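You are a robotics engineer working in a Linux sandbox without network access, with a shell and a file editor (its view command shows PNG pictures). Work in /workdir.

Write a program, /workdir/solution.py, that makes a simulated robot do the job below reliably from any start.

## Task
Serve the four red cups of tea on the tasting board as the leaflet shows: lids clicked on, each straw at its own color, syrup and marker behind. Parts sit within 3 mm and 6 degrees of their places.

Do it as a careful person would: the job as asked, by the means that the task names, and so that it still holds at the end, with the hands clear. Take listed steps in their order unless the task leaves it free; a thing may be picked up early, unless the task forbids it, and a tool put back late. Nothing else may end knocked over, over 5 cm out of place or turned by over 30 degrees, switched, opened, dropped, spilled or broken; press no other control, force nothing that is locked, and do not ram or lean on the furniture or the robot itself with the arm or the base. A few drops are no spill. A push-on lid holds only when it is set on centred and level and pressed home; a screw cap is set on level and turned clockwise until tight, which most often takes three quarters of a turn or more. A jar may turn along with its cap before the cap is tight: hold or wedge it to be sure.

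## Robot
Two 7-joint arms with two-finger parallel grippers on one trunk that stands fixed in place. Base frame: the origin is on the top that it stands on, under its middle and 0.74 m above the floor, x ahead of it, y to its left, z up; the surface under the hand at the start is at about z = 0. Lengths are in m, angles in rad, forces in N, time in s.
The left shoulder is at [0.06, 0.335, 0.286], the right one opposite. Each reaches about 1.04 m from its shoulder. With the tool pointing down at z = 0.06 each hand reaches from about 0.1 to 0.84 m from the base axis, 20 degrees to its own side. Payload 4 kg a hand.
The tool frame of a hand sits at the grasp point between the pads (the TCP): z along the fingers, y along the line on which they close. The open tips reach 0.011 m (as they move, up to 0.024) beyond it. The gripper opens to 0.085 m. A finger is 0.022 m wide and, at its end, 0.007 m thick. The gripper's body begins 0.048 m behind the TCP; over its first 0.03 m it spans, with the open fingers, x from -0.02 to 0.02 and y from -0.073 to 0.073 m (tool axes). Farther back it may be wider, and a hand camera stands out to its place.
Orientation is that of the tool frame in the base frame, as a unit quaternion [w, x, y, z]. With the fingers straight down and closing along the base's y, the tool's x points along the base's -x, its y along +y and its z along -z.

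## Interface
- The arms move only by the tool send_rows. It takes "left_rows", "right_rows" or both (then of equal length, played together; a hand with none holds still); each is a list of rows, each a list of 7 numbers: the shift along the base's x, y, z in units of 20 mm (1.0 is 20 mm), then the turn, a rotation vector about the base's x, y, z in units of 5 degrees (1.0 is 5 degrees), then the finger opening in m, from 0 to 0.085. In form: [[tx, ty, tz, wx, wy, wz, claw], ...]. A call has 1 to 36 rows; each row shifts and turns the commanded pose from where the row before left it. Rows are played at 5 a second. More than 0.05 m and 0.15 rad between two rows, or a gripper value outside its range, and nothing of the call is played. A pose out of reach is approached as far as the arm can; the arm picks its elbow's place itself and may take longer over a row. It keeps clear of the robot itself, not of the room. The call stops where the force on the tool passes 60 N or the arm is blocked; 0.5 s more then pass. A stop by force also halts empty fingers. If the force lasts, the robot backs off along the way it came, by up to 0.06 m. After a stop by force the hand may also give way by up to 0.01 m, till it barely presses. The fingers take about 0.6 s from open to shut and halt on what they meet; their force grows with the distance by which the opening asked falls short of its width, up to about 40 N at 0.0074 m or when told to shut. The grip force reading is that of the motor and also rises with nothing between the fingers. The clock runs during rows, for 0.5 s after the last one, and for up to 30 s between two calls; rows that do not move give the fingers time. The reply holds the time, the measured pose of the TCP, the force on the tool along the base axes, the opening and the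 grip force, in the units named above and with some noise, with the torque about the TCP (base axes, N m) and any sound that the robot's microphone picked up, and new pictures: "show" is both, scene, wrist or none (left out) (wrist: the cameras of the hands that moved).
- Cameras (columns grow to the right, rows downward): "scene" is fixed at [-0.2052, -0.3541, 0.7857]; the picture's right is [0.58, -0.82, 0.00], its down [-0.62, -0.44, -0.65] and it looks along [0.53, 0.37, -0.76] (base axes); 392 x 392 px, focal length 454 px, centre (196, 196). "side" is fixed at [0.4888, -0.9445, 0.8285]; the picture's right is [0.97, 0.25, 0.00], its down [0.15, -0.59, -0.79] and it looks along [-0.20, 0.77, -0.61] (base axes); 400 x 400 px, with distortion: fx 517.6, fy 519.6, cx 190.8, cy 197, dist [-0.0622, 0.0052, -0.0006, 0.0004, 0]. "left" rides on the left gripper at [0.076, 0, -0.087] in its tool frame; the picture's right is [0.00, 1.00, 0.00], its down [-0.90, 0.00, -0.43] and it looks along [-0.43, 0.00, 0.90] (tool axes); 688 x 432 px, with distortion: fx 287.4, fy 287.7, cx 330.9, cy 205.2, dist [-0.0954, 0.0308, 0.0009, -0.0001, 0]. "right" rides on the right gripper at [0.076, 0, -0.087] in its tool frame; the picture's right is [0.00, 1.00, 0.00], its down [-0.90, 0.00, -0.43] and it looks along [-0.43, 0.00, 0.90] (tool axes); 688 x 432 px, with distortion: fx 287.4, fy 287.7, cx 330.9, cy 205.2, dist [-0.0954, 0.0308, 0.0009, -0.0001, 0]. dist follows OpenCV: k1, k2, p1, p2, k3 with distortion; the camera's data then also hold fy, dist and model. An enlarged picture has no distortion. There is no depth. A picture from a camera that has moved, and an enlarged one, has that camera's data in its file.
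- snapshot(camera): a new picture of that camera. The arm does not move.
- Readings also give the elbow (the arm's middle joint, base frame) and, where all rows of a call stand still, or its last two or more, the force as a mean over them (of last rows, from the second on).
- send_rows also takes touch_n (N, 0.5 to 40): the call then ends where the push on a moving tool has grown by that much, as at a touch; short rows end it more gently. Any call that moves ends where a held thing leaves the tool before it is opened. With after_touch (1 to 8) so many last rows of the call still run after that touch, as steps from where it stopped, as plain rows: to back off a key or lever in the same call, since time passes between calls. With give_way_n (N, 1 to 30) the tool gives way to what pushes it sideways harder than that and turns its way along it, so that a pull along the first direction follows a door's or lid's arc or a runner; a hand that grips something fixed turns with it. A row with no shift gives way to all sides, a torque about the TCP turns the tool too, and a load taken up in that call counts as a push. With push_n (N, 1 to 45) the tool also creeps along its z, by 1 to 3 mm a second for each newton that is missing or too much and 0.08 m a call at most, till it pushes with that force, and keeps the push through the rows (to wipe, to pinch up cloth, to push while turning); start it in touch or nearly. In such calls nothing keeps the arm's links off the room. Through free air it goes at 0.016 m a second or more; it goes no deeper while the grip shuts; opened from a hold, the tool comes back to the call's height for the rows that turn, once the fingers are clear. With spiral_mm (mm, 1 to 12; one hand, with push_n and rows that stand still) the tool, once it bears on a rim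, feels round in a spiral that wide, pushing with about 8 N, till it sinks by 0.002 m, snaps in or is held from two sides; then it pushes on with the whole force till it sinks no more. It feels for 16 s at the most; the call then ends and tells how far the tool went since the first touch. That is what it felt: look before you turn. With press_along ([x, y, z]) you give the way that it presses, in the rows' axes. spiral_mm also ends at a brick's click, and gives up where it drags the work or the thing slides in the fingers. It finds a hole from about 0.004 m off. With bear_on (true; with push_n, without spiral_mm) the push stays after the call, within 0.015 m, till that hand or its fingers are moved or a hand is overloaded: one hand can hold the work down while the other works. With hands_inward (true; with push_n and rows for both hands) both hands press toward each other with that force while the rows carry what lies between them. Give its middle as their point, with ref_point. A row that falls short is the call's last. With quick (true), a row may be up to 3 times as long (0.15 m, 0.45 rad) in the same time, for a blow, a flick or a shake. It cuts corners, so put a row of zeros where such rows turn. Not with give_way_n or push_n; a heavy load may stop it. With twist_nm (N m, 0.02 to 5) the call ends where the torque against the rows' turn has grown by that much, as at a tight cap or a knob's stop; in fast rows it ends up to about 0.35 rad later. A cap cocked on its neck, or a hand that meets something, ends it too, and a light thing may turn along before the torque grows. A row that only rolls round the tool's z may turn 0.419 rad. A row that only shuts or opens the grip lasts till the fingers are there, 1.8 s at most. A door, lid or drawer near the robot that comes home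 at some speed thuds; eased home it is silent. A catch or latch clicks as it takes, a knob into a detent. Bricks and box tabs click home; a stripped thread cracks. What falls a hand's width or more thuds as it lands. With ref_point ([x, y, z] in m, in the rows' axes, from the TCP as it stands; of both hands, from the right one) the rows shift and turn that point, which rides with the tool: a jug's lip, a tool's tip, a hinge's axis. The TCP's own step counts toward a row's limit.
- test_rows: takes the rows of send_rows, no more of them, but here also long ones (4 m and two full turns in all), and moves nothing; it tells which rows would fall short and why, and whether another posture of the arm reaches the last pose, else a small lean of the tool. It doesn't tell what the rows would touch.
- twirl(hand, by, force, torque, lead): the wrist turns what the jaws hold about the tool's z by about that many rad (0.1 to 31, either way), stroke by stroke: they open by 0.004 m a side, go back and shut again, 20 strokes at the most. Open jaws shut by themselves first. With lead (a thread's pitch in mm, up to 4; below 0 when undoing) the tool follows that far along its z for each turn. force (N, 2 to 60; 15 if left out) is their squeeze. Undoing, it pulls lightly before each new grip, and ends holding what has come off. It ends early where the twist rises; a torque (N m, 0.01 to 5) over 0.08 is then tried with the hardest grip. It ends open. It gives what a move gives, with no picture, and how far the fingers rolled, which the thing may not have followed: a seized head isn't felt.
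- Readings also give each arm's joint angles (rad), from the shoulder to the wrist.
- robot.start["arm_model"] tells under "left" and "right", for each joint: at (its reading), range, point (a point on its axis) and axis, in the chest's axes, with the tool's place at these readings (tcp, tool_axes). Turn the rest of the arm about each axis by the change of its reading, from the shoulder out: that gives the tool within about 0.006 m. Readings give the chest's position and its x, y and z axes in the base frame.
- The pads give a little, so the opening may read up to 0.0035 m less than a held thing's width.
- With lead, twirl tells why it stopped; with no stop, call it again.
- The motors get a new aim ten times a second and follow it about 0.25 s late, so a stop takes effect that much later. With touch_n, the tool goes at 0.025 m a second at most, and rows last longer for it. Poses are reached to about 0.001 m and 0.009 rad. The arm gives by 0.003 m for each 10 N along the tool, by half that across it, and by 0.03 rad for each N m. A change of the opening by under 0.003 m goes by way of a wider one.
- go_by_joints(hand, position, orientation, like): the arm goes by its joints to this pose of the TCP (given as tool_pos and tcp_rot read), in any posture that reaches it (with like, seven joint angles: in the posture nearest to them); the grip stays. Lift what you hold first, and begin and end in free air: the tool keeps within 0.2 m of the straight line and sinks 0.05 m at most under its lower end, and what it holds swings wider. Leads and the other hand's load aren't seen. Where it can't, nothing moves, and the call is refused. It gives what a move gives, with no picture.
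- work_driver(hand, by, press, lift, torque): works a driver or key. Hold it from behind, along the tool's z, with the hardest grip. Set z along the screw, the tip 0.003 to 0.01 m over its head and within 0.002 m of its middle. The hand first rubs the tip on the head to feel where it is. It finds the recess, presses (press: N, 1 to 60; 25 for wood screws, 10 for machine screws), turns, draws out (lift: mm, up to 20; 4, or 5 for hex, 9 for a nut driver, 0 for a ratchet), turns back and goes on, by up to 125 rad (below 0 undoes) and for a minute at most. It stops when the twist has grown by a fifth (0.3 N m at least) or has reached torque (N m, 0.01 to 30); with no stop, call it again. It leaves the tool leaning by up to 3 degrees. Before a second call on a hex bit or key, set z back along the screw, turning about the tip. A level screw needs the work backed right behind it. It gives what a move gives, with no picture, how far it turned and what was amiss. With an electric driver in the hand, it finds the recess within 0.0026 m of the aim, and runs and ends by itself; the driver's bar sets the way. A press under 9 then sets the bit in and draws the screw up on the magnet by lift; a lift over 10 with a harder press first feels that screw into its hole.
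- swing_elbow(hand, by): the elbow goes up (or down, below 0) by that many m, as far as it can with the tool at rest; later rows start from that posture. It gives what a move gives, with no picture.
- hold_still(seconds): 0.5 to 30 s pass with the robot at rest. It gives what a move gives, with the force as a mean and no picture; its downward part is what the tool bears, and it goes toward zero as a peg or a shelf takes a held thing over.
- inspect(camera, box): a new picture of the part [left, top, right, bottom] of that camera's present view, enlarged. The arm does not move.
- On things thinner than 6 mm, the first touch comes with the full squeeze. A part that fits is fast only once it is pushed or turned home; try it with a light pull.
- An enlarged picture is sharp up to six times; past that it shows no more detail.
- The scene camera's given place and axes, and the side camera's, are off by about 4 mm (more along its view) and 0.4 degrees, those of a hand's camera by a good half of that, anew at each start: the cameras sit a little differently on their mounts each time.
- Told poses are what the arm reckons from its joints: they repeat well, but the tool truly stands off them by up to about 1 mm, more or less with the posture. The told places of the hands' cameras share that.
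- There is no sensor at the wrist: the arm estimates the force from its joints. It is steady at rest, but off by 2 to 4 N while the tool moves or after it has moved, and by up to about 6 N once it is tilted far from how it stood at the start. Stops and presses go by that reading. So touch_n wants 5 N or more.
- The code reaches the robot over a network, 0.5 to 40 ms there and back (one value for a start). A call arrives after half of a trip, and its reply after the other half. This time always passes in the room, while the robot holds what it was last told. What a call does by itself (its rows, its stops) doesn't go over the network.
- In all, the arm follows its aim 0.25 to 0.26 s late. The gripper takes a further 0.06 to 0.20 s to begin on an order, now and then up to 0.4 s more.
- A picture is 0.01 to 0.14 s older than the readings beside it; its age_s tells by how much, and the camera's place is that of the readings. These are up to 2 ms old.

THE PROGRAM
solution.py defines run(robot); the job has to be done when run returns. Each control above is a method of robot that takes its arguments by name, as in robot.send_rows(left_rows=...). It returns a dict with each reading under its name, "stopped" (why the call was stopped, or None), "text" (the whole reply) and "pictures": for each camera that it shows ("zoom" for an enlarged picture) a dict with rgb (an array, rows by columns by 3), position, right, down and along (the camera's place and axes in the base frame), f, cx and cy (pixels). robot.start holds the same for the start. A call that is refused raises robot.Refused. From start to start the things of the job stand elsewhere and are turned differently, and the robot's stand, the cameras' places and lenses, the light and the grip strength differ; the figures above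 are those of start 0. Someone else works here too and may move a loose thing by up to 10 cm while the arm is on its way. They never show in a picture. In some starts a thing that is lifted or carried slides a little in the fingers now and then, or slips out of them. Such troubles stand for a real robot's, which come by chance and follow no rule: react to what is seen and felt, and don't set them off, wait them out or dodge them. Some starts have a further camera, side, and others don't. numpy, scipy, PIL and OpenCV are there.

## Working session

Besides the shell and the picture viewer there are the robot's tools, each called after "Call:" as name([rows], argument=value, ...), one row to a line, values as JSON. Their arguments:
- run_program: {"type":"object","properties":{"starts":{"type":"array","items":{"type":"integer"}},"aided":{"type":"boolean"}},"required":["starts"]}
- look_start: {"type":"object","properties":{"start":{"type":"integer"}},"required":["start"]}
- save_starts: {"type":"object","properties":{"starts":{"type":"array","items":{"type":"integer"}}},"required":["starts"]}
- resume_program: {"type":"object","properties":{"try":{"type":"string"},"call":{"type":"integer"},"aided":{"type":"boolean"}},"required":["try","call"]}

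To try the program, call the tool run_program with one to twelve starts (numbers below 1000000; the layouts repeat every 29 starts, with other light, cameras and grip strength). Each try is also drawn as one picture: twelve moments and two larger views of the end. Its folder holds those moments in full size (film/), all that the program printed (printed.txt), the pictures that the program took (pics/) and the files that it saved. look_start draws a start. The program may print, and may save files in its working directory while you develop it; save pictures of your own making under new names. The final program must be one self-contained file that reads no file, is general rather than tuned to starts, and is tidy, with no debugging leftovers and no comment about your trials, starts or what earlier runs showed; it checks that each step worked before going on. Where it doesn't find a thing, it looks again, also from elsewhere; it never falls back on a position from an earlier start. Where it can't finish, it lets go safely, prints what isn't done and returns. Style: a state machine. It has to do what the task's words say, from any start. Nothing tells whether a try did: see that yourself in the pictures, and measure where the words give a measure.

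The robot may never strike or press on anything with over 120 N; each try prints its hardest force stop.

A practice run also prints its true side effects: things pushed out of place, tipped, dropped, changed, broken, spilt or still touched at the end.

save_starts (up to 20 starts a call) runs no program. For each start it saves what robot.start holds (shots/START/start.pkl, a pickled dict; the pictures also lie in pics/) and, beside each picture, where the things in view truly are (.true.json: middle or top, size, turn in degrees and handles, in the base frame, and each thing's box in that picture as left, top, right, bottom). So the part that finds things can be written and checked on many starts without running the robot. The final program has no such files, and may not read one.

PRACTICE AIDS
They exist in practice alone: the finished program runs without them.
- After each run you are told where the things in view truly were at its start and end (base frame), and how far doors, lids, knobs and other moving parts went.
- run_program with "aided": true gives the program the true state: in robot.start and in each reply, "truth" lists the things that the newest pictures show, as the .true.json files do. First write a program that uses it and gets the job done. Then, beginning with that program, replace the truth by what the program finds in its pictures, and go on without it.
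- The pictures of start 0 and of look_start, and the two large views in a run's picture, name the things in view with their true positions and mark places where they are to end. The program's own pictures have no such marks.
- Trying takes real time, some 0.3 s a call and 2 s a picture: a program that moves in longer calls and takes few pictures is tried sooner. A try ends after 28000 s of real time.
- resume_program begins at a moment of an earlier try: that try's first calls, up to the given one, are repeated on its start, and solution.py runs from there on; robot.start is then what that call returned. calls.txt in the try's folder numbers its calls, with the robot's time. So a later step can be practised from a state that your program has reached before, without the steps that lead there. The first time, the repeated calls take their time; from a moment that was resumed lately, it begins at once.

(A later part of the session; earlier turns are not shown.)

```bash
cd /workdir && cat src/h_planner.py src/f_arm.py
```

```text
# ---------------------------------------------------------------------------------------------
# Choosing hands, poses and routes
# ---------------------------------------------------------------------------------------------

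PITCHES = (0.0, 0.15, 0.3, 0.42, 0.52)
BACKWARD_PITCHES = (-0.42, -0.55)   # these reach close to an arm's stand, but don't serve for seating
YAWS = np.arange(24) * math.tau / 24
LOOK_AHEAD = 0.055
MEETING_POINT = np.array([0.36, 0.0, 0.39])


def slant(hold):
    """The pitch of the hand at which a held part stands upright."""
    return math.atan2(hold.axes[0, 2], -hold.axes[2, 2])


def lies_across(hold):
    """Whether a part is held so that it can't be seated without a new grip."""
    return abs(slant(hold)) > 1.1


def gripped_height(hold):
    """How far up its axis a held part passes the fingertips."""
    return ((0, 0, 0.02) - hold.foot) @ hold.axes[:, 2]


def lean_toward(body, yaw):
    return math.atan2(body.axes[:, 2] @ level(yaw), body.axes[2, 2])


def gripping_yaws(body):
    """The yaws at which the fingers close square to the body's axis."""
    return bearing(body.axes[:, 2]) + YAWS[::12] if math.sin(body.lean) > 0.25 else YAWS


def pose_holding(hold, foot, yaw):
    """The pose in which a held part stands upright with its foot at this point."""
    pose = Pose(np.zeros(3), yaw, slant(hold))
    return pose.moved(foot - pose.carry(hold.foot))


def pose_gripping(hold, body, yaw):
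    """The pose, at about this yaw, in which the hand has the body in this hold."""
    yaw = max(gripping_yaws(body), key=lambda other: math.cos(other - yaw))
    pose = Pose(np.zeros(3), yaw, math.remainder(slant(hold) + lean_toward(body, yaw), math.tau))
    height = gripped_height(hold)
    return pose.moved(body.at(height) - pose.carry(hold.at(height)))


def frame_gripping(hold, body):
    """The one frame in which the hand has the body exactly in this hold."""
    axes = body.axes @ hold.axes.T
    return Frame(body.foot - axes @ hold.foot, axes)


def clearance(points, obstacles):
    middle = points.mean(0)
    reach = np.linalg.norm(points - middle, axis=1).max() + 0.03
    return min([0.03] + [obstacle.distance(points).min() for obstacle in obstacles
                         if obstacle.could_touch(middle, reach)])


def crowding(gap):
    """The cost of passing something by this gap."""
    return math.inf if gap < 0.0015 else (max(0.02 - gap, 0) / 0.008) ** 2


class Plan(NamedTuple):
    cost: float
    arm: Arm
    part: Part
    seat: Seat
    hold: Body
    grip: Grip
    yaw: float

    @property
    def hands_over(self):
        return lies_across(self.hold)

    def pick_pose(self):
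        """Where the hand grips the part as it was last seen, just clear of the table."""
        pose = pose_gripping(self.hold, self.part.body, self.yaw)
        return pose.moved(max(0.0005 - pose.carry(self.grip.points)[:, 2].min(), 0) * UP)


class Planner:
    """Keeps the hands off the things on the table, the mast and each other."""

    def __init__(self, scene, arms):
        self.scene, self.arms = scene, arms

    def other(self, arm):
        return self.arms[1 - self.arms.index(arm)]

    def robot_gap(self, arm, pose, hand, other_pose):
        """The gap of a hand and its forearm to the mast, both arms' stands and the other arm."""
        other = self.other(arm)
        elbow, wrist, _ = arm.posture(pose)
        other_elbow, other_wrist, _ = other.posture(other_pose)
        links = np.concatenate([np.linspace(elbow, wrist, 7), np.linspace(wrist, hand.mean(0), 4)])
        rods = [MAST, *POST, (other.shoulder, other_elbow, 0.07), (other_elbow, other_wrist, 0.07),
                (other_wrist, other_pose.pos, 0.1),
                *((at_height(a.shoulder, 0.0), a.shoulder, 0.053) for a in self.arms)]
        return min(min(distance_to_rod(hand, *rod).min(),
                       distance_to_rod(links, *rod).min() - LINK_RADIUS) for rod in rods)

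    def site_cost(self, arm, pose, grip, obstacles, ahead=0.0):
        """The cost of working in this pose, and of looking from above it."""
        above = pose.moved(0.09 * UP + ahead * level(pose.yaw))
        cost = arm.posture(pose)[2] + 0.5 * arm.posture(above)[2]
        if cost < math.inf:
            hand = pose.carry(grip.points)
            floor = hand[:, 2].min() + 0.002
            cost += crowding(clearance(hand, [o for o in (*obstacles, TABLE) if o.top > floor]))
        if cost < math.inf:
            cost += max(crowding(self.robot_gap(arm, p, p.carry(grip.points[::3]),
                                                self.other(arm).rest) - 0.003) for p in (pose, above))
        return cost

    def pick_yaws(self, arm, part, hold, grip):
        """Costs and yaws for taking a part, the best first."""
        obstacles, ranked = self.scene.obstacles(part), []
        others = [p.body for p in self.scene.parts
                  if p is not part and apart(p.body.foot, part.body.foot) < 0.1]
        axis = np.linspace(part.body.at(0.03), part.body.at(part.kind.shape.height), 6)
        for yaw in gripping_yaws(part.body):
            pose = pose_gripping(hold, part.body, yaw)
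            hidden = sum(body.hides(axis, pose.carry(CAMERA_AT)).mean() for body in others)
            ranked.append((self.site_cost(arm, pose, grip, obstacles) + 2 * hidden, yaw))
        return sorted(ranked)

    def place_yaws(self, arm, seat, hold, part):
        """Costs and yaws for seating a held part, the best first."""
        if slant(hold) < -0.3:
            return [(math.inf, 0.0)]
        stack = [part, *(s.part for s in (seat.below, seat.below and seat.below.below) if s)]
        obstacles = self.scene.obstacles(*stack)
        foot = self.scene.target(seat).foot + seat.kind.home * UP
        return sorted((self.site_cost(arm, pose_holding(hold, foot, yaw), seat.kind.grip, obstacles,
                                      LOOK_AHEAD), yaw) for yaw in YAWS)

    def direct_plans(self, arm, seats, parts):
        """Ways to take a part by its top; one that can't be seated so is set down on the way."""
        kind = seats[0].kind
        for pitch in PITCHES + (BACKWARD_PITCHES if kind.stands_alone else ()):
            hold = kind.hold(pitch)
            places = [min(self.place_yaws(arm, seat, hold, parts[0])[0][0],
                          30 if kind.stands_alone else 60) for seat in seats]
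            for part in parts:
                pick, yaw = self.pick_yaws(arm, part, hold, kind.grip)[0]
                for seat, place in zip(seats, places):
                    yield Plan(pick + place + 2.5 * abs(pitch), arm, part, seat, hold, kind.grip, yaw)

    def rescue_plans(self, arm, seats, part):
        """Ways to take a part as it lies, in order to pass it to the other hand."""
        kind, obstacles = part.kind, self.scene.obstacles(part)
        for yaw, pitch, height, depth in itertools.product(
                gripping_yaws(part.body), (-0.25, 0.0, 0.25, 0.45), kind.lying_heights, kind.lying_depths):
            hold = kind.lying_hold(pitch, lean_toward(part.body, yaw), height, depth)
            if lies_across(hold):
                cost = (self.site_cost(arm, pose_gripping(hold, part.body, yaw), kind.lying_grip, obstacles)
                        + 6 + 4 * abs(pitch) + 20 * abs(height - kind.shape.height / 2) - 300 * depth)
                yield from (Plan(cost, arm, part, seat, hold, kind.lying_grip, yaw) for seat in seats)

    def next_plan(self, seats, parts, active):
        """The cheapest move out of the cheapest way to fill the seats."""
        options = {}
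        for arm in self.arms:
            for plan in itertools.chain(self.direct_plans(arm, seats, parts), *(
                    self.rescue_plans(arm, seats, part) for part in parts if part.fallen)):
                part, seat = plan.part, plan.seat
                cost = (plan.cost + 0.4 * (arm is not active) + 2 * part.setbacks[arm]
                        + apart(part.body.foot, self.scene.target(seat).foot))
                best = options[part, seat].cost if (part, seat) in options else math.inf
                if part.label == seat.label and cost < best:
                    options[part, seat] = plan._replace(cost=cost)
        ways = [[options[pair] for pair in zip(some_parts, some_seats) if pair in options]
                for some_parts in itertools.permutations(parts, min(len(parts), len(seats)))
                for some_seats in itertools.combinations(seats, len(some_parts))]
        way = min(ways, key=lambda plans: sum(plan.cost - 1000 for plan in plans))
        return min(way, key=lambda plan: (not plan.part.fallen, plan.cost), default=None)

    @staticmethod
    def offer(arm, hold):
        """The pose in which a hand holds out a part with its top toward the other hand."""
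        angle = slant(hold)
        return Pose(MEETING_POINT, arm.sign * math.copysign(math.pi / 2, angle), angle / 2)

    def taking_holds(self, plan, offered):
        """Holds in which the other hand can take the offered part and seat it, the best first."""
        giver, taker, kind = plan.arm, self.other(plan.arm), plan.part.kind
        hand = spatial.cKDTree(giver.pos + hand_points(plan.grip.width) @ giver.axes.T)
        ranked = []
        for pitch in PITCHES:
            upright = kind.hold(pitch)
            place = min(self.place_yaws(taker, plan.seat, upright, plan.part)[0][0], 30)
            for spin in YAWS[::6]:
                hold = replace(upright, axes=upright.axes @ turned(spin * UP))
                frame = frame_gripping(hold, offered)
                gap = hand.query(frame.pos + kind.grip.points @ frame.axes.T)[0].min()
                ranked.append((place + 2.5 * pitch + crowding(gap) - 0.3 * frame.axes[2, 0], hold))
        return [hold for cost, hold in sorted(ranked, key=lambda pair: pair[0]) if cost < math.inf]

    def free_spots(self, plan, hold):
        """Poses that stand the held part on the open table, the nearest to its seat first."""
        obstacles, seat = self.scene.obstacles(plan.part), self.scene.target(plan.seat).foot
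        cells = PLAN[::10, ::10].reshape(-1, 3).astype(float)
        room = np.min([obstacle.distance(cells + 0.01 * UP) for obstacle in obstacles], 0)
        cells = cells[(room > 0.044) & (cells[:, 0] > 0.1) & (np.abs(cells[:, 1]) < 0.4)]
        for cell in sorted(cells, key=lambda cell: apart(cell, seat)):
            poses = [Pose(cell + 0.025 * UP, yaw, 0.0) if lies_across(hold)
                     else pose_holding(hold, cell, yaw) for yaw in YAWS[::2]]
            costs = [self.site_cost(plan.arm, pose, plan.grip, obstacles) for pose in poses]
            if min(costs) < 2:
                yield poses[np.argmin(costs)]

    def route(self, arm, goal, points, obstacles):
        """Legs that go up, across and down, no higher than the points of the tool need."""
        start, other_pose = arm.pose, self.other(arm).pose
        for z in np.arange(min(start.pos[2], goal.pos[2]), 0.47, 0.025):
            ends = start.lifted_to(min(z + 0.1, max(z, goal.pos[2]))), goal.lifted_to(z)
            sweep = arm.sweep(*ends)
            poses = arm.steps(sweep, 0.8)[1:-1]
            in_reach = [arm.posture(pose)[2] < math.inf for pose in poses]
            if in_reach == sorted(in_reach) and all(
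                    clearance(pose.carry(points), obstacles) > 0.017
                    and self.robot_gap(arm, pose, pose.carry(points[::3]), other_pose) > 0.003
                    for pose in poses):
                legs = [arm.line(start, ends[0]), sweep, arm.line(ends[1], goal)]
                if arm.would_pass(legs):
                    return legs
        return None

    def vantages(self, arm, point, height, yaw):
        """Poses from which the camera sees the point from about this height and yaw, best first."""
        ranked = []
        offsets = [np.zeros(3)] + [distance * level(angle) for distance in (0.06, 0.13, 0.21, 0.3)
                                   for angle in YAWS[::3]]
        for swing, pitch in itertools.product((0, 0.3, -0.3, 0.6, -0.6, 1.0, -1.0), (0.0, 0.15, 0.3)):
            turn = Pose(np.zeros(3), yaw + swing, pitch)
            sight = turn.axes @ (-0.3, 0.0, 0.954)
            for offset in offsets:
                eye = at_height(point + offset, height)
                pose = turn.moved(eye - turn.carry(CAMERA_AT))
                cost = (abs(swing) + 0.5 * pitch + 3 * np.linalg.norm(offset)
                        + 8 * np.sum((unit(point - eye) - sight) ** 2))
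                ranked.append((cost + 3 * arm.posture(pose)[2], pose))
        other_pose, hand = self.other(arm).pose, hand_points(FULLY_OPEN)[::3]
        obstacles = self.scene.obstacles()
        return (pose for cost, pose in sorted(ranked, key=lambda pair: pair[0])
                if cost < math.inf and clearance(pose.carry(hand), obstacles) > 0.025
                and self.robot_gap(arm, pose, pose.carry(hand), other_pose) > 0.03)


# ---------------------------------------------------------------------------------------------
# Moving an arm
# ---------------------------------------------------------------------------------------------

class Setback(Exception):
    """A step did not go as planned; the state machine decides how to go on."""


class Arm:
    """One arm with its readings, its moves and its camera."""

    def __init__(self, robot, side):
        self.robot, self.side = robot, side
        self.sign = 1 if side == "left" else -1
        start = robot.start
        self.shoulder = np.add(start["chest position"], start["arm_model"][side]["point"][1])
        self.rest = self.plain_pose(at_height(self.shoulder + 0.32 * level(self.sign), 0.36))
        self.read(start)
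        self.opening = FULLY_OPEN
        self.mount = Lens.of(start["pictures"][side]).carried(-self.pos @ self.axes, self.axes.T)
        self.camera_fix, self.colour_gains = np.zeros(6), None

    def read(self, reply):
        w, x, y, z = reply[f"{self.side}_tcp_rot"]
        self.pos = np.array(reply[f"{self.side}_tool_pos"])
        self.axes = Rotation.from_quat([x, y, z, w]).as_matrix()
        self.force = np.array(reply[f"{self.side}_contact_force"])
        self.width = reply[f"{self.side}_width"]
        self.joints = reply[f"{self.side}_joint angles"]
        self.stopped, self.report = reply["stopped"], reply["text"]

    @property
    def pose(self):
        return Pose.nearest(self.pos, self.axes)

    @property
    def askew(self):
        """Whether the hand is turned on its side, so that only the joints can lead it home."""
        return self.axes[2, 2] > -0.65 or abs(self.axes[2, 1]) > 0.05 or abs(self.joints[4]) > 2.0

    @property
    def wound_up(self):
        """Whether two shoulder joints have turned against each other, as an upright arm allows."""
        return abs(self.joints[2]) > 1.3

    def plain_pose(self, point, turn=0.0):
        """Fingers down at this point, with the camera looking a little outward."""
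        return Pose(point, bearing(point - self.shoulder) + (0.8 + turn) * self.sign, 0.0)

    def posture(self, pose):
        """Elbow and wrist for this pose with the elbow up, and the strain (inf: out of reach)."""
        pointing = pose.axes[:, 2]
        wrist = pose.pos - WRIST_TO_TCP * pointing
        span = np.linalg.norm(wrist - self.shoulder)
        out = (wrist - self.shoulder) / span
        along = min((UPPER_ARM ** 2 - FOREARM ** 2 + span ** 2) / (2 * span), UPPER_ARM)
        elbow = (self.shoulder + along * out
                 + math.sqrt(UPPER_ARM ** 2 - along ** 2) * unit(UP - out[2] * out))
        hinge = np.cross(unit(wrist - elbow), pointing)
        bend = math.atan2(np.linalg.norm(hinge), unit(wrist - elbow) @ pointing)
        roll = -self.sign * math.atan2(*(hinge @ pose.axes[:, :2])) % math.tau
        if not (0.258 < span < 0.715 and apart(wrist, self.shoulder) > 0.17 and 0.3 < bend < 1.85
                and 0.25 < roll < math.tau - 0.5 and abs(bearing(out)) < 2.3
                and out[0] * hinge[1] > out[1] * hinge[0]):
            return elbow, wrist, math.inf
        forward = (elbow - self.shoulder) @ level(bearing(out))
        strain = (max(0.29 - span, span - 0.66, 0) / 0.04 + max(0.5 - bend, 0) / 0.2
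                  + max(0.45 - roll, 0) / 0.3 + max(roll - 3.6, 0) / 3 + max(0.08 - forward, 0) / 0.2)
        return elbow, wrist, strain

    def twist(self, pose, near):
        """The yaw against the bearing from the shoulder, counted from the wrist's end stop."""
        twist = self.sign * (pose.yaw - bearing(pose.pos - self.shoulder))
        return near + math.remainder(twist - near, math.tau)

    def sweep(self, start, goal):
        """A function of 0..1 that goes round the shoulder and never across the wrist's stop."""
        ends = np.array([[bearing(p.pos - self.shoulder), apart(p.pos, self.shoulder), p.pos[2],
                          self.twist(p, near), p.pitch]
                         for p, near in ((start, math.pi - self.joints[6]), (goal, math.pi))])
        half_angle = min(abs(ends[1, 0] - ends[0, 0]) / 2, 1.0)

        def at(t):
            angle, radius, z, twist, pitch = ends[0] + t * (ends[1] - ends[0])
            chord = radius * math.cos(half_angle) / math.cos(half_angle * (2 * t - 1))
            radius = max(chord, min(radius, 0.27 + 0.4 * z))
            pos = at_height(self.shoulder + radius * level(angle), z)
            return Pose(pos, angle + self.sign * twist, pitch)
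        return at

    @staticmethod
    def line(start, goal):
        """A function of 0..1 that shifts straight and turns the short way."""
        swing = math.remainder(goal.yaw - start.yaw, math.tau)
        return lambda t: Pose(start.pos + t * (goal.pos - start.pos), start.yaw + t * swing,
                              start.pitch + t * (goal.pitch - start.pitch))

    @staticmethod
    def steps(leg, pace):
        """Poses along a leg, easing in and out; pace 1 is close to the longest rows allowed."""
        probes = [leg(t) for t in np.linspace(0, 1, 21)]
        longest = 20 * max(max(np.linalg.norm(b.pos - a.pos) / 0.044,
                               np.linalg.norm(turn_between(a.axes, b.axes)) / 0.13)
                           for a, b in zip(probes, probes[1:]))
        if longest < 0.002:
            return []
        count = math.ceil(longest / pace) + 1
        speeds = np.minimum(np.minimum(np.arange(1, count + 1), np.arange(count, 0, -1)), 2)
        return [leg(t) for t in np.cumsum(speeds) / speeds.sum()]

    def twists_through(self, poses):
        places = [(self.pos, self.axes), *((pose.pos, pose.axes) for pose in poses)]
        return [np.r_[b[0] - a[0], turn_between(a[1], b[1])] for a, b in zip(places, places[1:])]

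    def rows(self, twists):
        units = np.repeat([0.02, math.radians(5)], 3)
        return {f"{self.side}_rows": [[*(twist / units).tolist(), float(self.opening)]
                                      for twist in twists]}

    def send(self, twists, **options):
        """Play rows.  False if the robot stopped early or fell short."""
        self.read(self.robot.send_rows(**self.rows(twists), **options))
        return not self.stopped and "out of reach" not in self.report

    def send_freely(self, twists):
        if not self.send(twists):
            raise Setback(f"the {self.side} arm stopped: {self.stopped or 'out of reach'}")

    def go(self, legs, pace=1.0):
        """Move through free air along the legs and come to rest."""
        poses = [pose for leg in legs for pose in self.steps(leg, pace)] + [legs[-1](1.0)]
        twists = self.twists_through(poses)
        for batch in np.array_split(twists, math.ceil(len(twists) / 36)):
            self.send_freely(batch)
        if np.linalg.norm(self.force) > 20:
            self.shift(0.04 * unit(self.force))
            raise Setback(f"the {self.side} arm brushed against something")

    def go_by_joints(self, goal, like):
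        x, y, z, w = Rotation.from_matrix(goal.axes).as_quat().tolist()
        self.read(self.robot.go_by_joints(hand=self.side, position=goal.pos.tolist(),
                                          orientation=[w, x, y, z], like=like))
        if self.stopped:
            raise Setback(f"the {self.side} arm stopped: {self.stopped}")

    def unwind(self, point):
        """Go by the joints, from high above the table, into the plainest posture at this point."""
        self.send(self.straight(max(self.rest.pos[2] - self.pos[2], 0) * UP, 0.03))
        swing = -self.sign * bearing(point - self.shoulder)
        self.go_by_joints(self.plain_pose(point), like=[swing, 0.3, 0.0, 1.4, 0.0, 1.4, 2.3])

    def would_pass(self, legs):
        """Ask the robot whether its own body and joints let it through."""
        poses = []
        for leg in legs:
            steps = self.steps(leg, 1.0)
            poses += steps[::-max(math.ceil(len(steps) * len(legs) / 36), 2)][::-1]
        try:
            return not poses or "fall short" not in self.robot.test_rows(
                **self.rows(self.twists_through(poses)))["text"]
        except self.robot.Refused:
            return False

    @staticmethod
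    def straight(vector, step, turn=np.zeros(3)):
        count = math.ceil(max(np.linalg.norm(vector) / step, np.linalg.norm(turn) / 0.05))
        count = min(max(count, 1), 35)
        return [np.r_[vector, turn] / count] * count + [np.zeros(6)]

    def shift(self, vector, step=0.015):
        self.send_freely(self.straight(vector, step))

    def feel(self, vector, step=0.005):
        """Shift till something is touched.  True if it was."""
        if self.send(self.straight(vector, step), touch_n=6):
            return False
        if "as much as was asked" not in self.report:
            raise Setback(f"the {self.side} arm stopped: {self.stopped or 'out of reach'}")
        return True

    def ease_off(self):
        """Take the spring out of a downward push."""
        if self.force[2] > 3:
            self.shift((self.force[2] - 2) / ARM_STIFFNESS * UP)

    def press_till_click(self):
        """Press down a little harder each time.  True once a lid was heard to click."""
        for _ in range(12):
            clicked = "snap" in self.report
            if self.force[2] > (12 if clicked else 26):
                return clicked
            self.send(self.straight(-0.001 * UP, 0.001))
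            if clicked:
                return True
        return False

    def settle(self, goal, point=np.zeros(3), tolerance=0.0004):
        """Close in on the goal at a point of the tool; the joints stick, so small steps are cut."""
        for attempt in range(5):
            turn = turn_between(self.axes, goal.axes)
            error = goal.pos - self.pos + (goal.axes - self.axes) @ point
            if np.linalg.norm(turn) > 0.006 and attempt < 2:
                self.send_freely(self.straight(goal.pos - self.pos, 0.015, turn))
            elif np.linalg.norm(error * (1, 1, 0.4)) > tolerance:
                self.shift(error * (0.6 if np.linalg.norm(error) < 0.002 else 1.0))
            else:
                break

    def grip(self, opening):
        self.opening = opening
        self.send([np.zeros(6)])

    def look(self, body=None, margin=0.008):
        """A picture from the hand camera; with a body, enlarged round it."""
        if body is None:
            picture = self.robot.snapshot(camera=self.side)["pictures"][self.side]
        else:
            lens = self.mount.carried(self.pos, self.axes).corrected(self.camera_fix)
            points = body.carry(body.outline(lens.origin)[:, 0])
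            pads = margin * np.concatenate([lens.axes.T[:2], -lens.axes.T[:2]])
            box = lens.box_round((points[:, None] + pads).reshape(-1, 3))
            picture = self.robot.inspect(camera=self.side, box=box)["pictures"]["zoom"]
        view = View(picture, self)
        if self.colour_gains is None:
            self.colour_gains = view.grey_gains()
        return view
```

```bash
cd /workdir && cat src/a_geometry.py src/b_pictures.py
```

```text
"""Serve a round of tea: cups, lids, straws, syrup and marker go onto the tasting board.

The hand cameras survey the table and are calibrated on the board's rings.  Each part is then
fetched and fitted by the state machine at the end of this file, which looks before every
grasp and insertion and checks the result afterwards.  Lengths are in m, angles in rad.
"""
import collections
import contextlib
import enum
import functools
import itertools
import math
from dataclasses import dataclass, field, replace
from typing import Callable, NamedTuple

import cv2
import numpy as np
from scipy import ndimage, spatial
from scipy.spatial.transform import Rotation

# ---------------------------------------------------------------------------------------------
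# Poses and the shape of the robot
# ---------------------------------------------------------------------------------------------

UP = np.array([0.0, 0.0, 1.0])
FINGERS_DOWN = np.diag([-1.0, 1.0, -1.0])
UPPER_ARM, FOREARM, WRIST_TO_TCP = 0.4208, 0.3143, 0.3095
LINK_RADIUS = 0.05
ARM_STIFFNESS = 3300
FULLY_OPEN = 0.085
PAD_HALF_WIDTH = 0.011
CAMERA_AT = np.array([0.076, 0.0, -0.087])
MAST = (np.array([-0.01, 0.0, 0.12]), np.array([-0.18, 0.0, 0.85]), 0.025)
POST = ((np.zeros(3), np.array([0.0, 0.0, 0.07]), 0.053),
        (np.array([-0.08, 0.0, 0.11]), np.array([0.062, 0.0, 0.11]), 0.033))


def unit(vector):
    return vector / np.linalg.norm(vector, axis=-1, keepdims=True)


def level(angle):
    """The horizontal unit vector at this bearing."""
    return np.array([math.cos(angle), math.sin(angle), 0.0])


def bearing(vector):
    return math.atan2(vector[1], vector[0])


def apart(a, b):
    """Horizontal distance of two points."""
    return math.hypot(a[0] - b[0], a[1] - b[1])


def at_height(point, z):
    return np.array([point[0], point[1], z])


def turned(rotation_vector):
    return Rotation.from_rotvec(rotation_vector).as_matrix()


def turn_between(axes_from, axes_to):
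    return Rotation.from_matrix(axes_to @ axes_from.T).as_rotvec()


class Frame(NamedTuple):
    """Any pose of the TCP."""
    pos: np.ndarray
    axes: np.ndarray


@dataclass(frozen=True, eq=False)
class Pose:
    """A pose of the TCP that closes level.  The camera looks toward yaw; pitch leans the wrist there."""
    pos: np.ndarray
    yaw: float
    pitch: float

    def axes(self):
        cy, sy = math.cos(self.yaw), math.sin(self.yaw)
        cp, sp = math.cos(self.pitch), math.sin(self.pitch)
        return np.array([[cy * cp, -sy, cy * sp],
                         [sy * cp, cy, sy * sp],
                         [-sp, 0.0, cp]]) @ FINGERS_DOWN

    @classmethod
    def nearest(cls, pos, axes):
        yaw = bearing(axes[:, 1]) - math.pi / 2
        return cls(pos, yaw, math.atan2(-axes[:, 2] @ level(yaw), -axes[2, 2]))

    def moved(self, shift):
        return replace(self, pos=self.pos + shift)

    def lifted_to(self, z):
        return replace(self, pos=at_height(self.pos, max(z, self.pos[2])))

    def carry(self, points):
        """Tool coordinates to base coordinates."""
        return self.pos + points @ self.axes.T


def tip_reach(opening):
    """How far the fingertips stand beyond the TCP; they swing on a 57 mm link."""
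    return 0.05715 * math.sqrt(1 - (opening / 0.1143 - 0.0924) ** 2) - 0.0326


def finger_boxes(opening):
    """Corner pairs, in tool coordinates, of boxes round the fingers and their links."""
    tip, half = tip_reach(opening), opening / 2
    boxes = []
    for width, thickness, back, front in ((PAD_HALF_WIDTH, 0.0075, 0.007, 0.0),
                                          (PAD_HALF_WIDTH, 0.014, 0.040, 0.007),
                                          (0.019, 0.034, 0.062, 0.039)):
        boxes.append(((-width, half, tip - back), (width, half + thickness, tip - front)))
        boxes.append(((-width, -half - thickness, tip - back), (width, -half, tip - front)))
    knuckle = 0.066 + 0.1 * opening
    boxes.append(((-0.02, -knuckle, -0.1), (0.02, knuckle, min(tip - 0.062, -0.046))))
    return np.array(boxes)


@functools.lru_cache(maxsize=None)
def hand_points(opening):
    """Points on the outside of the whole hand, with its cameras, in tool coordinates."""
    body = np.array([((-0.034, -0.034, -0.26), (0.034, 0.034, -0.1)),
                     ((-0.058, -0.018, -0.124), (-0.03, 0.018, -0.084)),
                     ((0.06, -0.018, -0.118), (0.1, 0.018, -0.084)),
                     ((0.034, -0.046, -0.176), (0.082, 0.046, -0.135))])
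    points = []
    for low, high in np.concatenate([finger_boxes(opening), body]):
        spacing = 0.007 if high[2] > -0.03 else 0.014
        ticks = [np.linspace(a, b, math.ceil((b - a) / spacing) + 1) for a, b in zip(low, high)]
        grid = np.stack(np.meshgrid(*ticks), -1).reshape(-1, 3)
        points.append(grid[(np.isclose(grid, low) | np.isclose(grid, high)).any(1)])
    return np.concatenate(points)


@dataclass(frozen=True)
class Grip:
    """Finger openings: to go round a part, as read when it is held, and as asked for to hold it."""
    opening: float
    width: float
    squeeze: float

    def points(self):
        """The open hand, and where its fingertips will be when they have closed."""
        tips = [(x, y, tip_reach(self.width)) for x in (-PAD_HALF_WIDTH, PAD_HALF_WIDTH)
                for y in (-self.width / 2, self.width / 2)]
        return np.concatenate([hand_points(self.opening), tips])


def distance_to_rod(points, start, end, radius):
    along = np.clip((points - start) @ (end - start) / np.sum((end - start) ** 2), 0, 1)
    return np.linalg.norm(points - start - along[:, None] * (end - start), axis=1) - radius


@dataclass
class Block:
    """An obstacle that stands on the table: a rectangle in plan, grown by a radius."""
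    centre: np.ndarray
    top: float
    radius: float = 0.0
    half_size: tuple = (0.0, 0.0)
    yaw: float = 0.0

    def distance(self, points):
        c, s = math.cos(self.yaw), math.sin(self.yaw)
        dx, dy = points[:, 0] - self.centre[0], points[:, 1] - self.centre[1]
        beside = np.hypot(np.maximum(np.abs(c * dx + s * dy) - self.half_size[0], 0),
                          np.maximum(np.abs(c * dy - s * dx) - self.half_size[1], 0))
        return np.hypot(np.maximum(beside - self.radius, 0),
                        np.maximum(points[:, 2] - self.top, 0))

    def hides(self, points, eye):
        """Which of the points lie behind the block or down in one of its holes."""
        share = (self.top - 0.002 - points[:, 2:]) / (eye[2] - points[:, 2:])
        return (share[:, 0] > 0) & np.any([self.distance(points + part * share * (eye - points)) == 0
                                           for part in (0.0, 0.5, 1.0)], axis=0)

    def could_touch(self, point, reach):
        return apart(point, self.centre) < reach + self.radius + math.hypot(*self.half_size)


TABLE = Block(np.zeros(3), 0.0, 2.0)


# ---------------------------------------------------------------------------------------------
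# Pictures
# ---------------------------------------------------------------------------------------------

PICTURE_SIZE = np.array([688, 432])
HUES = {"blue": (200, 268), "pink": (290, 362), "green": (75, 135), "yellow": (42, 66)}


@dataclass(frozen=True, eq=False)
class Lens:
    """A camera in the base frame; the columns of axes are its right, down and along."""
    origin: np.ndarray
    axes: np.ndarray
    focal: np.ndarray
    centre: np.ndarray
    distortion: np.ndarray

    @classmethod
    def of(cls, picture):
        axes = np.transpose([picture["right"], picture["down"], picture["along"]])
        return cls(np.array(picture["position"]), Rotation.from_matrix(axes).as_matrix(),
                   np.array([picture["f"], picture.get("fy", picture["f"])]),
                   np.array([picture["cx"], picture["cy"]]) - 0.5,
                   np.array(picture.get("dist", np.zeros(5)), float))

    def corrected(self, fix):
        """Shifted by fix[:3] and turned by fix[3:], both in its own axes."""
        return replace(self, origin=self.origin + self.axes @ fix[:3],
                       axes=self.axes @ turned(fix[3:]))

    def carried(self, pos, axes):
        """A lens given in tool coordinates, for the tool at this pose."""
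        return replace(self, origin=pos + axes @ self.origin, axes=axes @ self.axes)

    def project(self, points):
        seen = (points - self.origin) @ self.axes
        depth = np.maximum(seen[..., 2], 0.001)
        x, y = seen[..., 0] / depth, seen[..., 1] / depth
        k1, k2, p1, p2, k3 = self.distortion
        r2 = np.minimum(x * x + y * y, 2.6)
        gain = 1 + r2 * (k1 + r2 * (k2 + r2 * k3)) + 2 * (p1 * y + p2 * x).clip(-0.01, 0.01)
        return np.stack([x * gain + p2 * r2, y * gain + p1 * r2], -1) * self.focal + self.centre

    def rays(self, pixels):
        flat = cv2.undistortPoints((pixels - self.centre).reshape(-1, 1, 2) / self.focal,
                                   np.eye(3), self.distortion)[:, 0]
        return np.c_[flat, np.ones(len(flat))] @ self.axes.T

    def box_round(self, points):
        """The part of the picture, in its proportions, that shows these points."""
        pixels = self.project(points)
        low, high = pixels.min(0), pixels.max(0)
        half = PICTURE_SIZE / 2 * np.clip(((high - low) / PICTURE_SIZE).max(), 1 / 6, 1)
        middle = np.clip((low + high) / 2, half, PICTURE_SIZE - half)
        return [round(value) for value in (*(middle - half), *(middle + half))]


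def sample(image, pixels):
    """Bilinear samples at an array of pixels with two leading axes; zero off the picture."""
    return cv2.remap(image, pixels.astype(np.float32), None, cv2.INTER_LINEAR)


def ramp(value, low, high):
    return np.clip((value - low) / (high - low), 0, 1)


class View:
    """A picture from a hand camera, with the state of the hand that took it."""

    def __init__(self, picture, arm):
        self.arm, self.told_lens = arm, Lens.of(picture)
        self.tool_pos, self.tool_axes, self.opening = arm.pos, arm.axes, arm.width
        self.rgb = picture["rgb"].astype(np.float32)

    @property
    def lens(self):
        return self.told_lens.corrected(self.arm.camera_fix)

    def clear(self):
        """1 where the picture shows the room, 0 on the fingers and along its border."""
        rows, columns = self.rgb.shape[:2]
        grid = np.stack(np.meshgrid(np.arange(1.5, columns, 4), np.arange(1.5, rows, 4)), -1)
        rays = self.lens.rays(grid) @ self.tool_axes
        eye = (self.lens.origin - self.tool_pos) @ self.tool_axes
        crossings = (finger_boxes(self.opening) - eye) / rays[:, None, None, :]
        hit = (crossings.min(2).max(-1) < crossings.max(2).min(-1)).any(1)
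        mask = cv2.resize((~hit).reshape(grid.shape[:2]).astype(np.uint8), (columns, rows))
        return cv2.erode(mask, np.ones((7, 7)), borderValue=0).astype(np.float32)

    def hsv(self):
        """Hue in degrees, saturation and value, with the camera's colour cast taken out."""
        gains = self.arm.colour_gains
        balanced = np.minimum(self.smoothed(0.6) * gains / 255, gains.min())
        return cv2.cvtColor(balanced.astype(np.float32), cv2.COLOR_RGB2HSV)

    def grey_gains(self):
        """Channel gains that make the table and the paper in this picture neutral."""
        bright, dim = self.rgb.max(2), self.rgb.min(2)
        grey = np.median(self.rgb[(dim > 0.72 * bright) & (dim > 80) & (bright < 245)], axis=0)
        return grey.mean() / grey

    def tint(self, low, high, saturation):
        """How well each pixel has a hue in this range and this saturation or more; 0 to 1."""
        off = np.abs((self.hsv[..., 0] - (low + high) / 2 + 180) % 360 - 180) - (high - low) / 2
        return (ramp(off, 6, 0) * ramp(self.hsv[..., 1], saturation / 2, saturation)
                * ramp(self.hsv[..., 2], 0.06, 0.12))

    def colours(self):
        """The tints of the four colours that rings and straws come in, as four channels."""
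        tints = {name: self.tint(low, high, 0.26) for name, (low, high) in HUES.items()}
        tints["pink"] *= ramp(self.hsv[..., 1], 0.72, 0.58)
        return np.dstack(list(tints.values()))

    def mean_at(self, image, points, blockers=()):
        """The mean of a map of the picture at those of the points that show."""
        shown = self.shows(points, blockers)
        return shown @ sample(image, self.lens.project(points)[None])[0] / max(shown.sum(), 1)

    def smoothed(self, sigma):
        return cv2.GaussianBlur(self.rgb, (0, 0), sigma)

    def edges_at(self, pixels, normals, inside, blur):
        """How well edges cross the normals at the pixels, with the right side inside; -1 to 1."""
        sigma = max(blur, 0.8)
        image = self.smoothed(sigma)
        across, along = (sample(image, pixels - sigma * step) - sample(image, pixels + sigma * step)
                         for step in (normals, normals[..., ::-1] * (1, -1)))
        across2, along2 = np.sum(across ** 2, -1), np.sum(along ** 2, -1)
        score = (across2 - along2) / (across2 + along2 + 14 ** 2)
        return np.where(np.sum(across * inside, -1) < 0, 0, score) * sample(self.clear, pixels)

    def pixels_per_metre(self, point):
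        return self.lens.focal[0] / max((point - self.lens.origin) @ self.lens.axes[:, 2], 0.03)

    def shows(self, points, blockers=()):
        """Which of the points are in the picture, behind no finger and none of the blockers."""
        lens = self.lens
        shown = sample(self.clear, lens.project(points)[None])[0] > 0.99
        for body in blockers:
            shown &= ~body.hides(points, lens.origin)
        return shown
```

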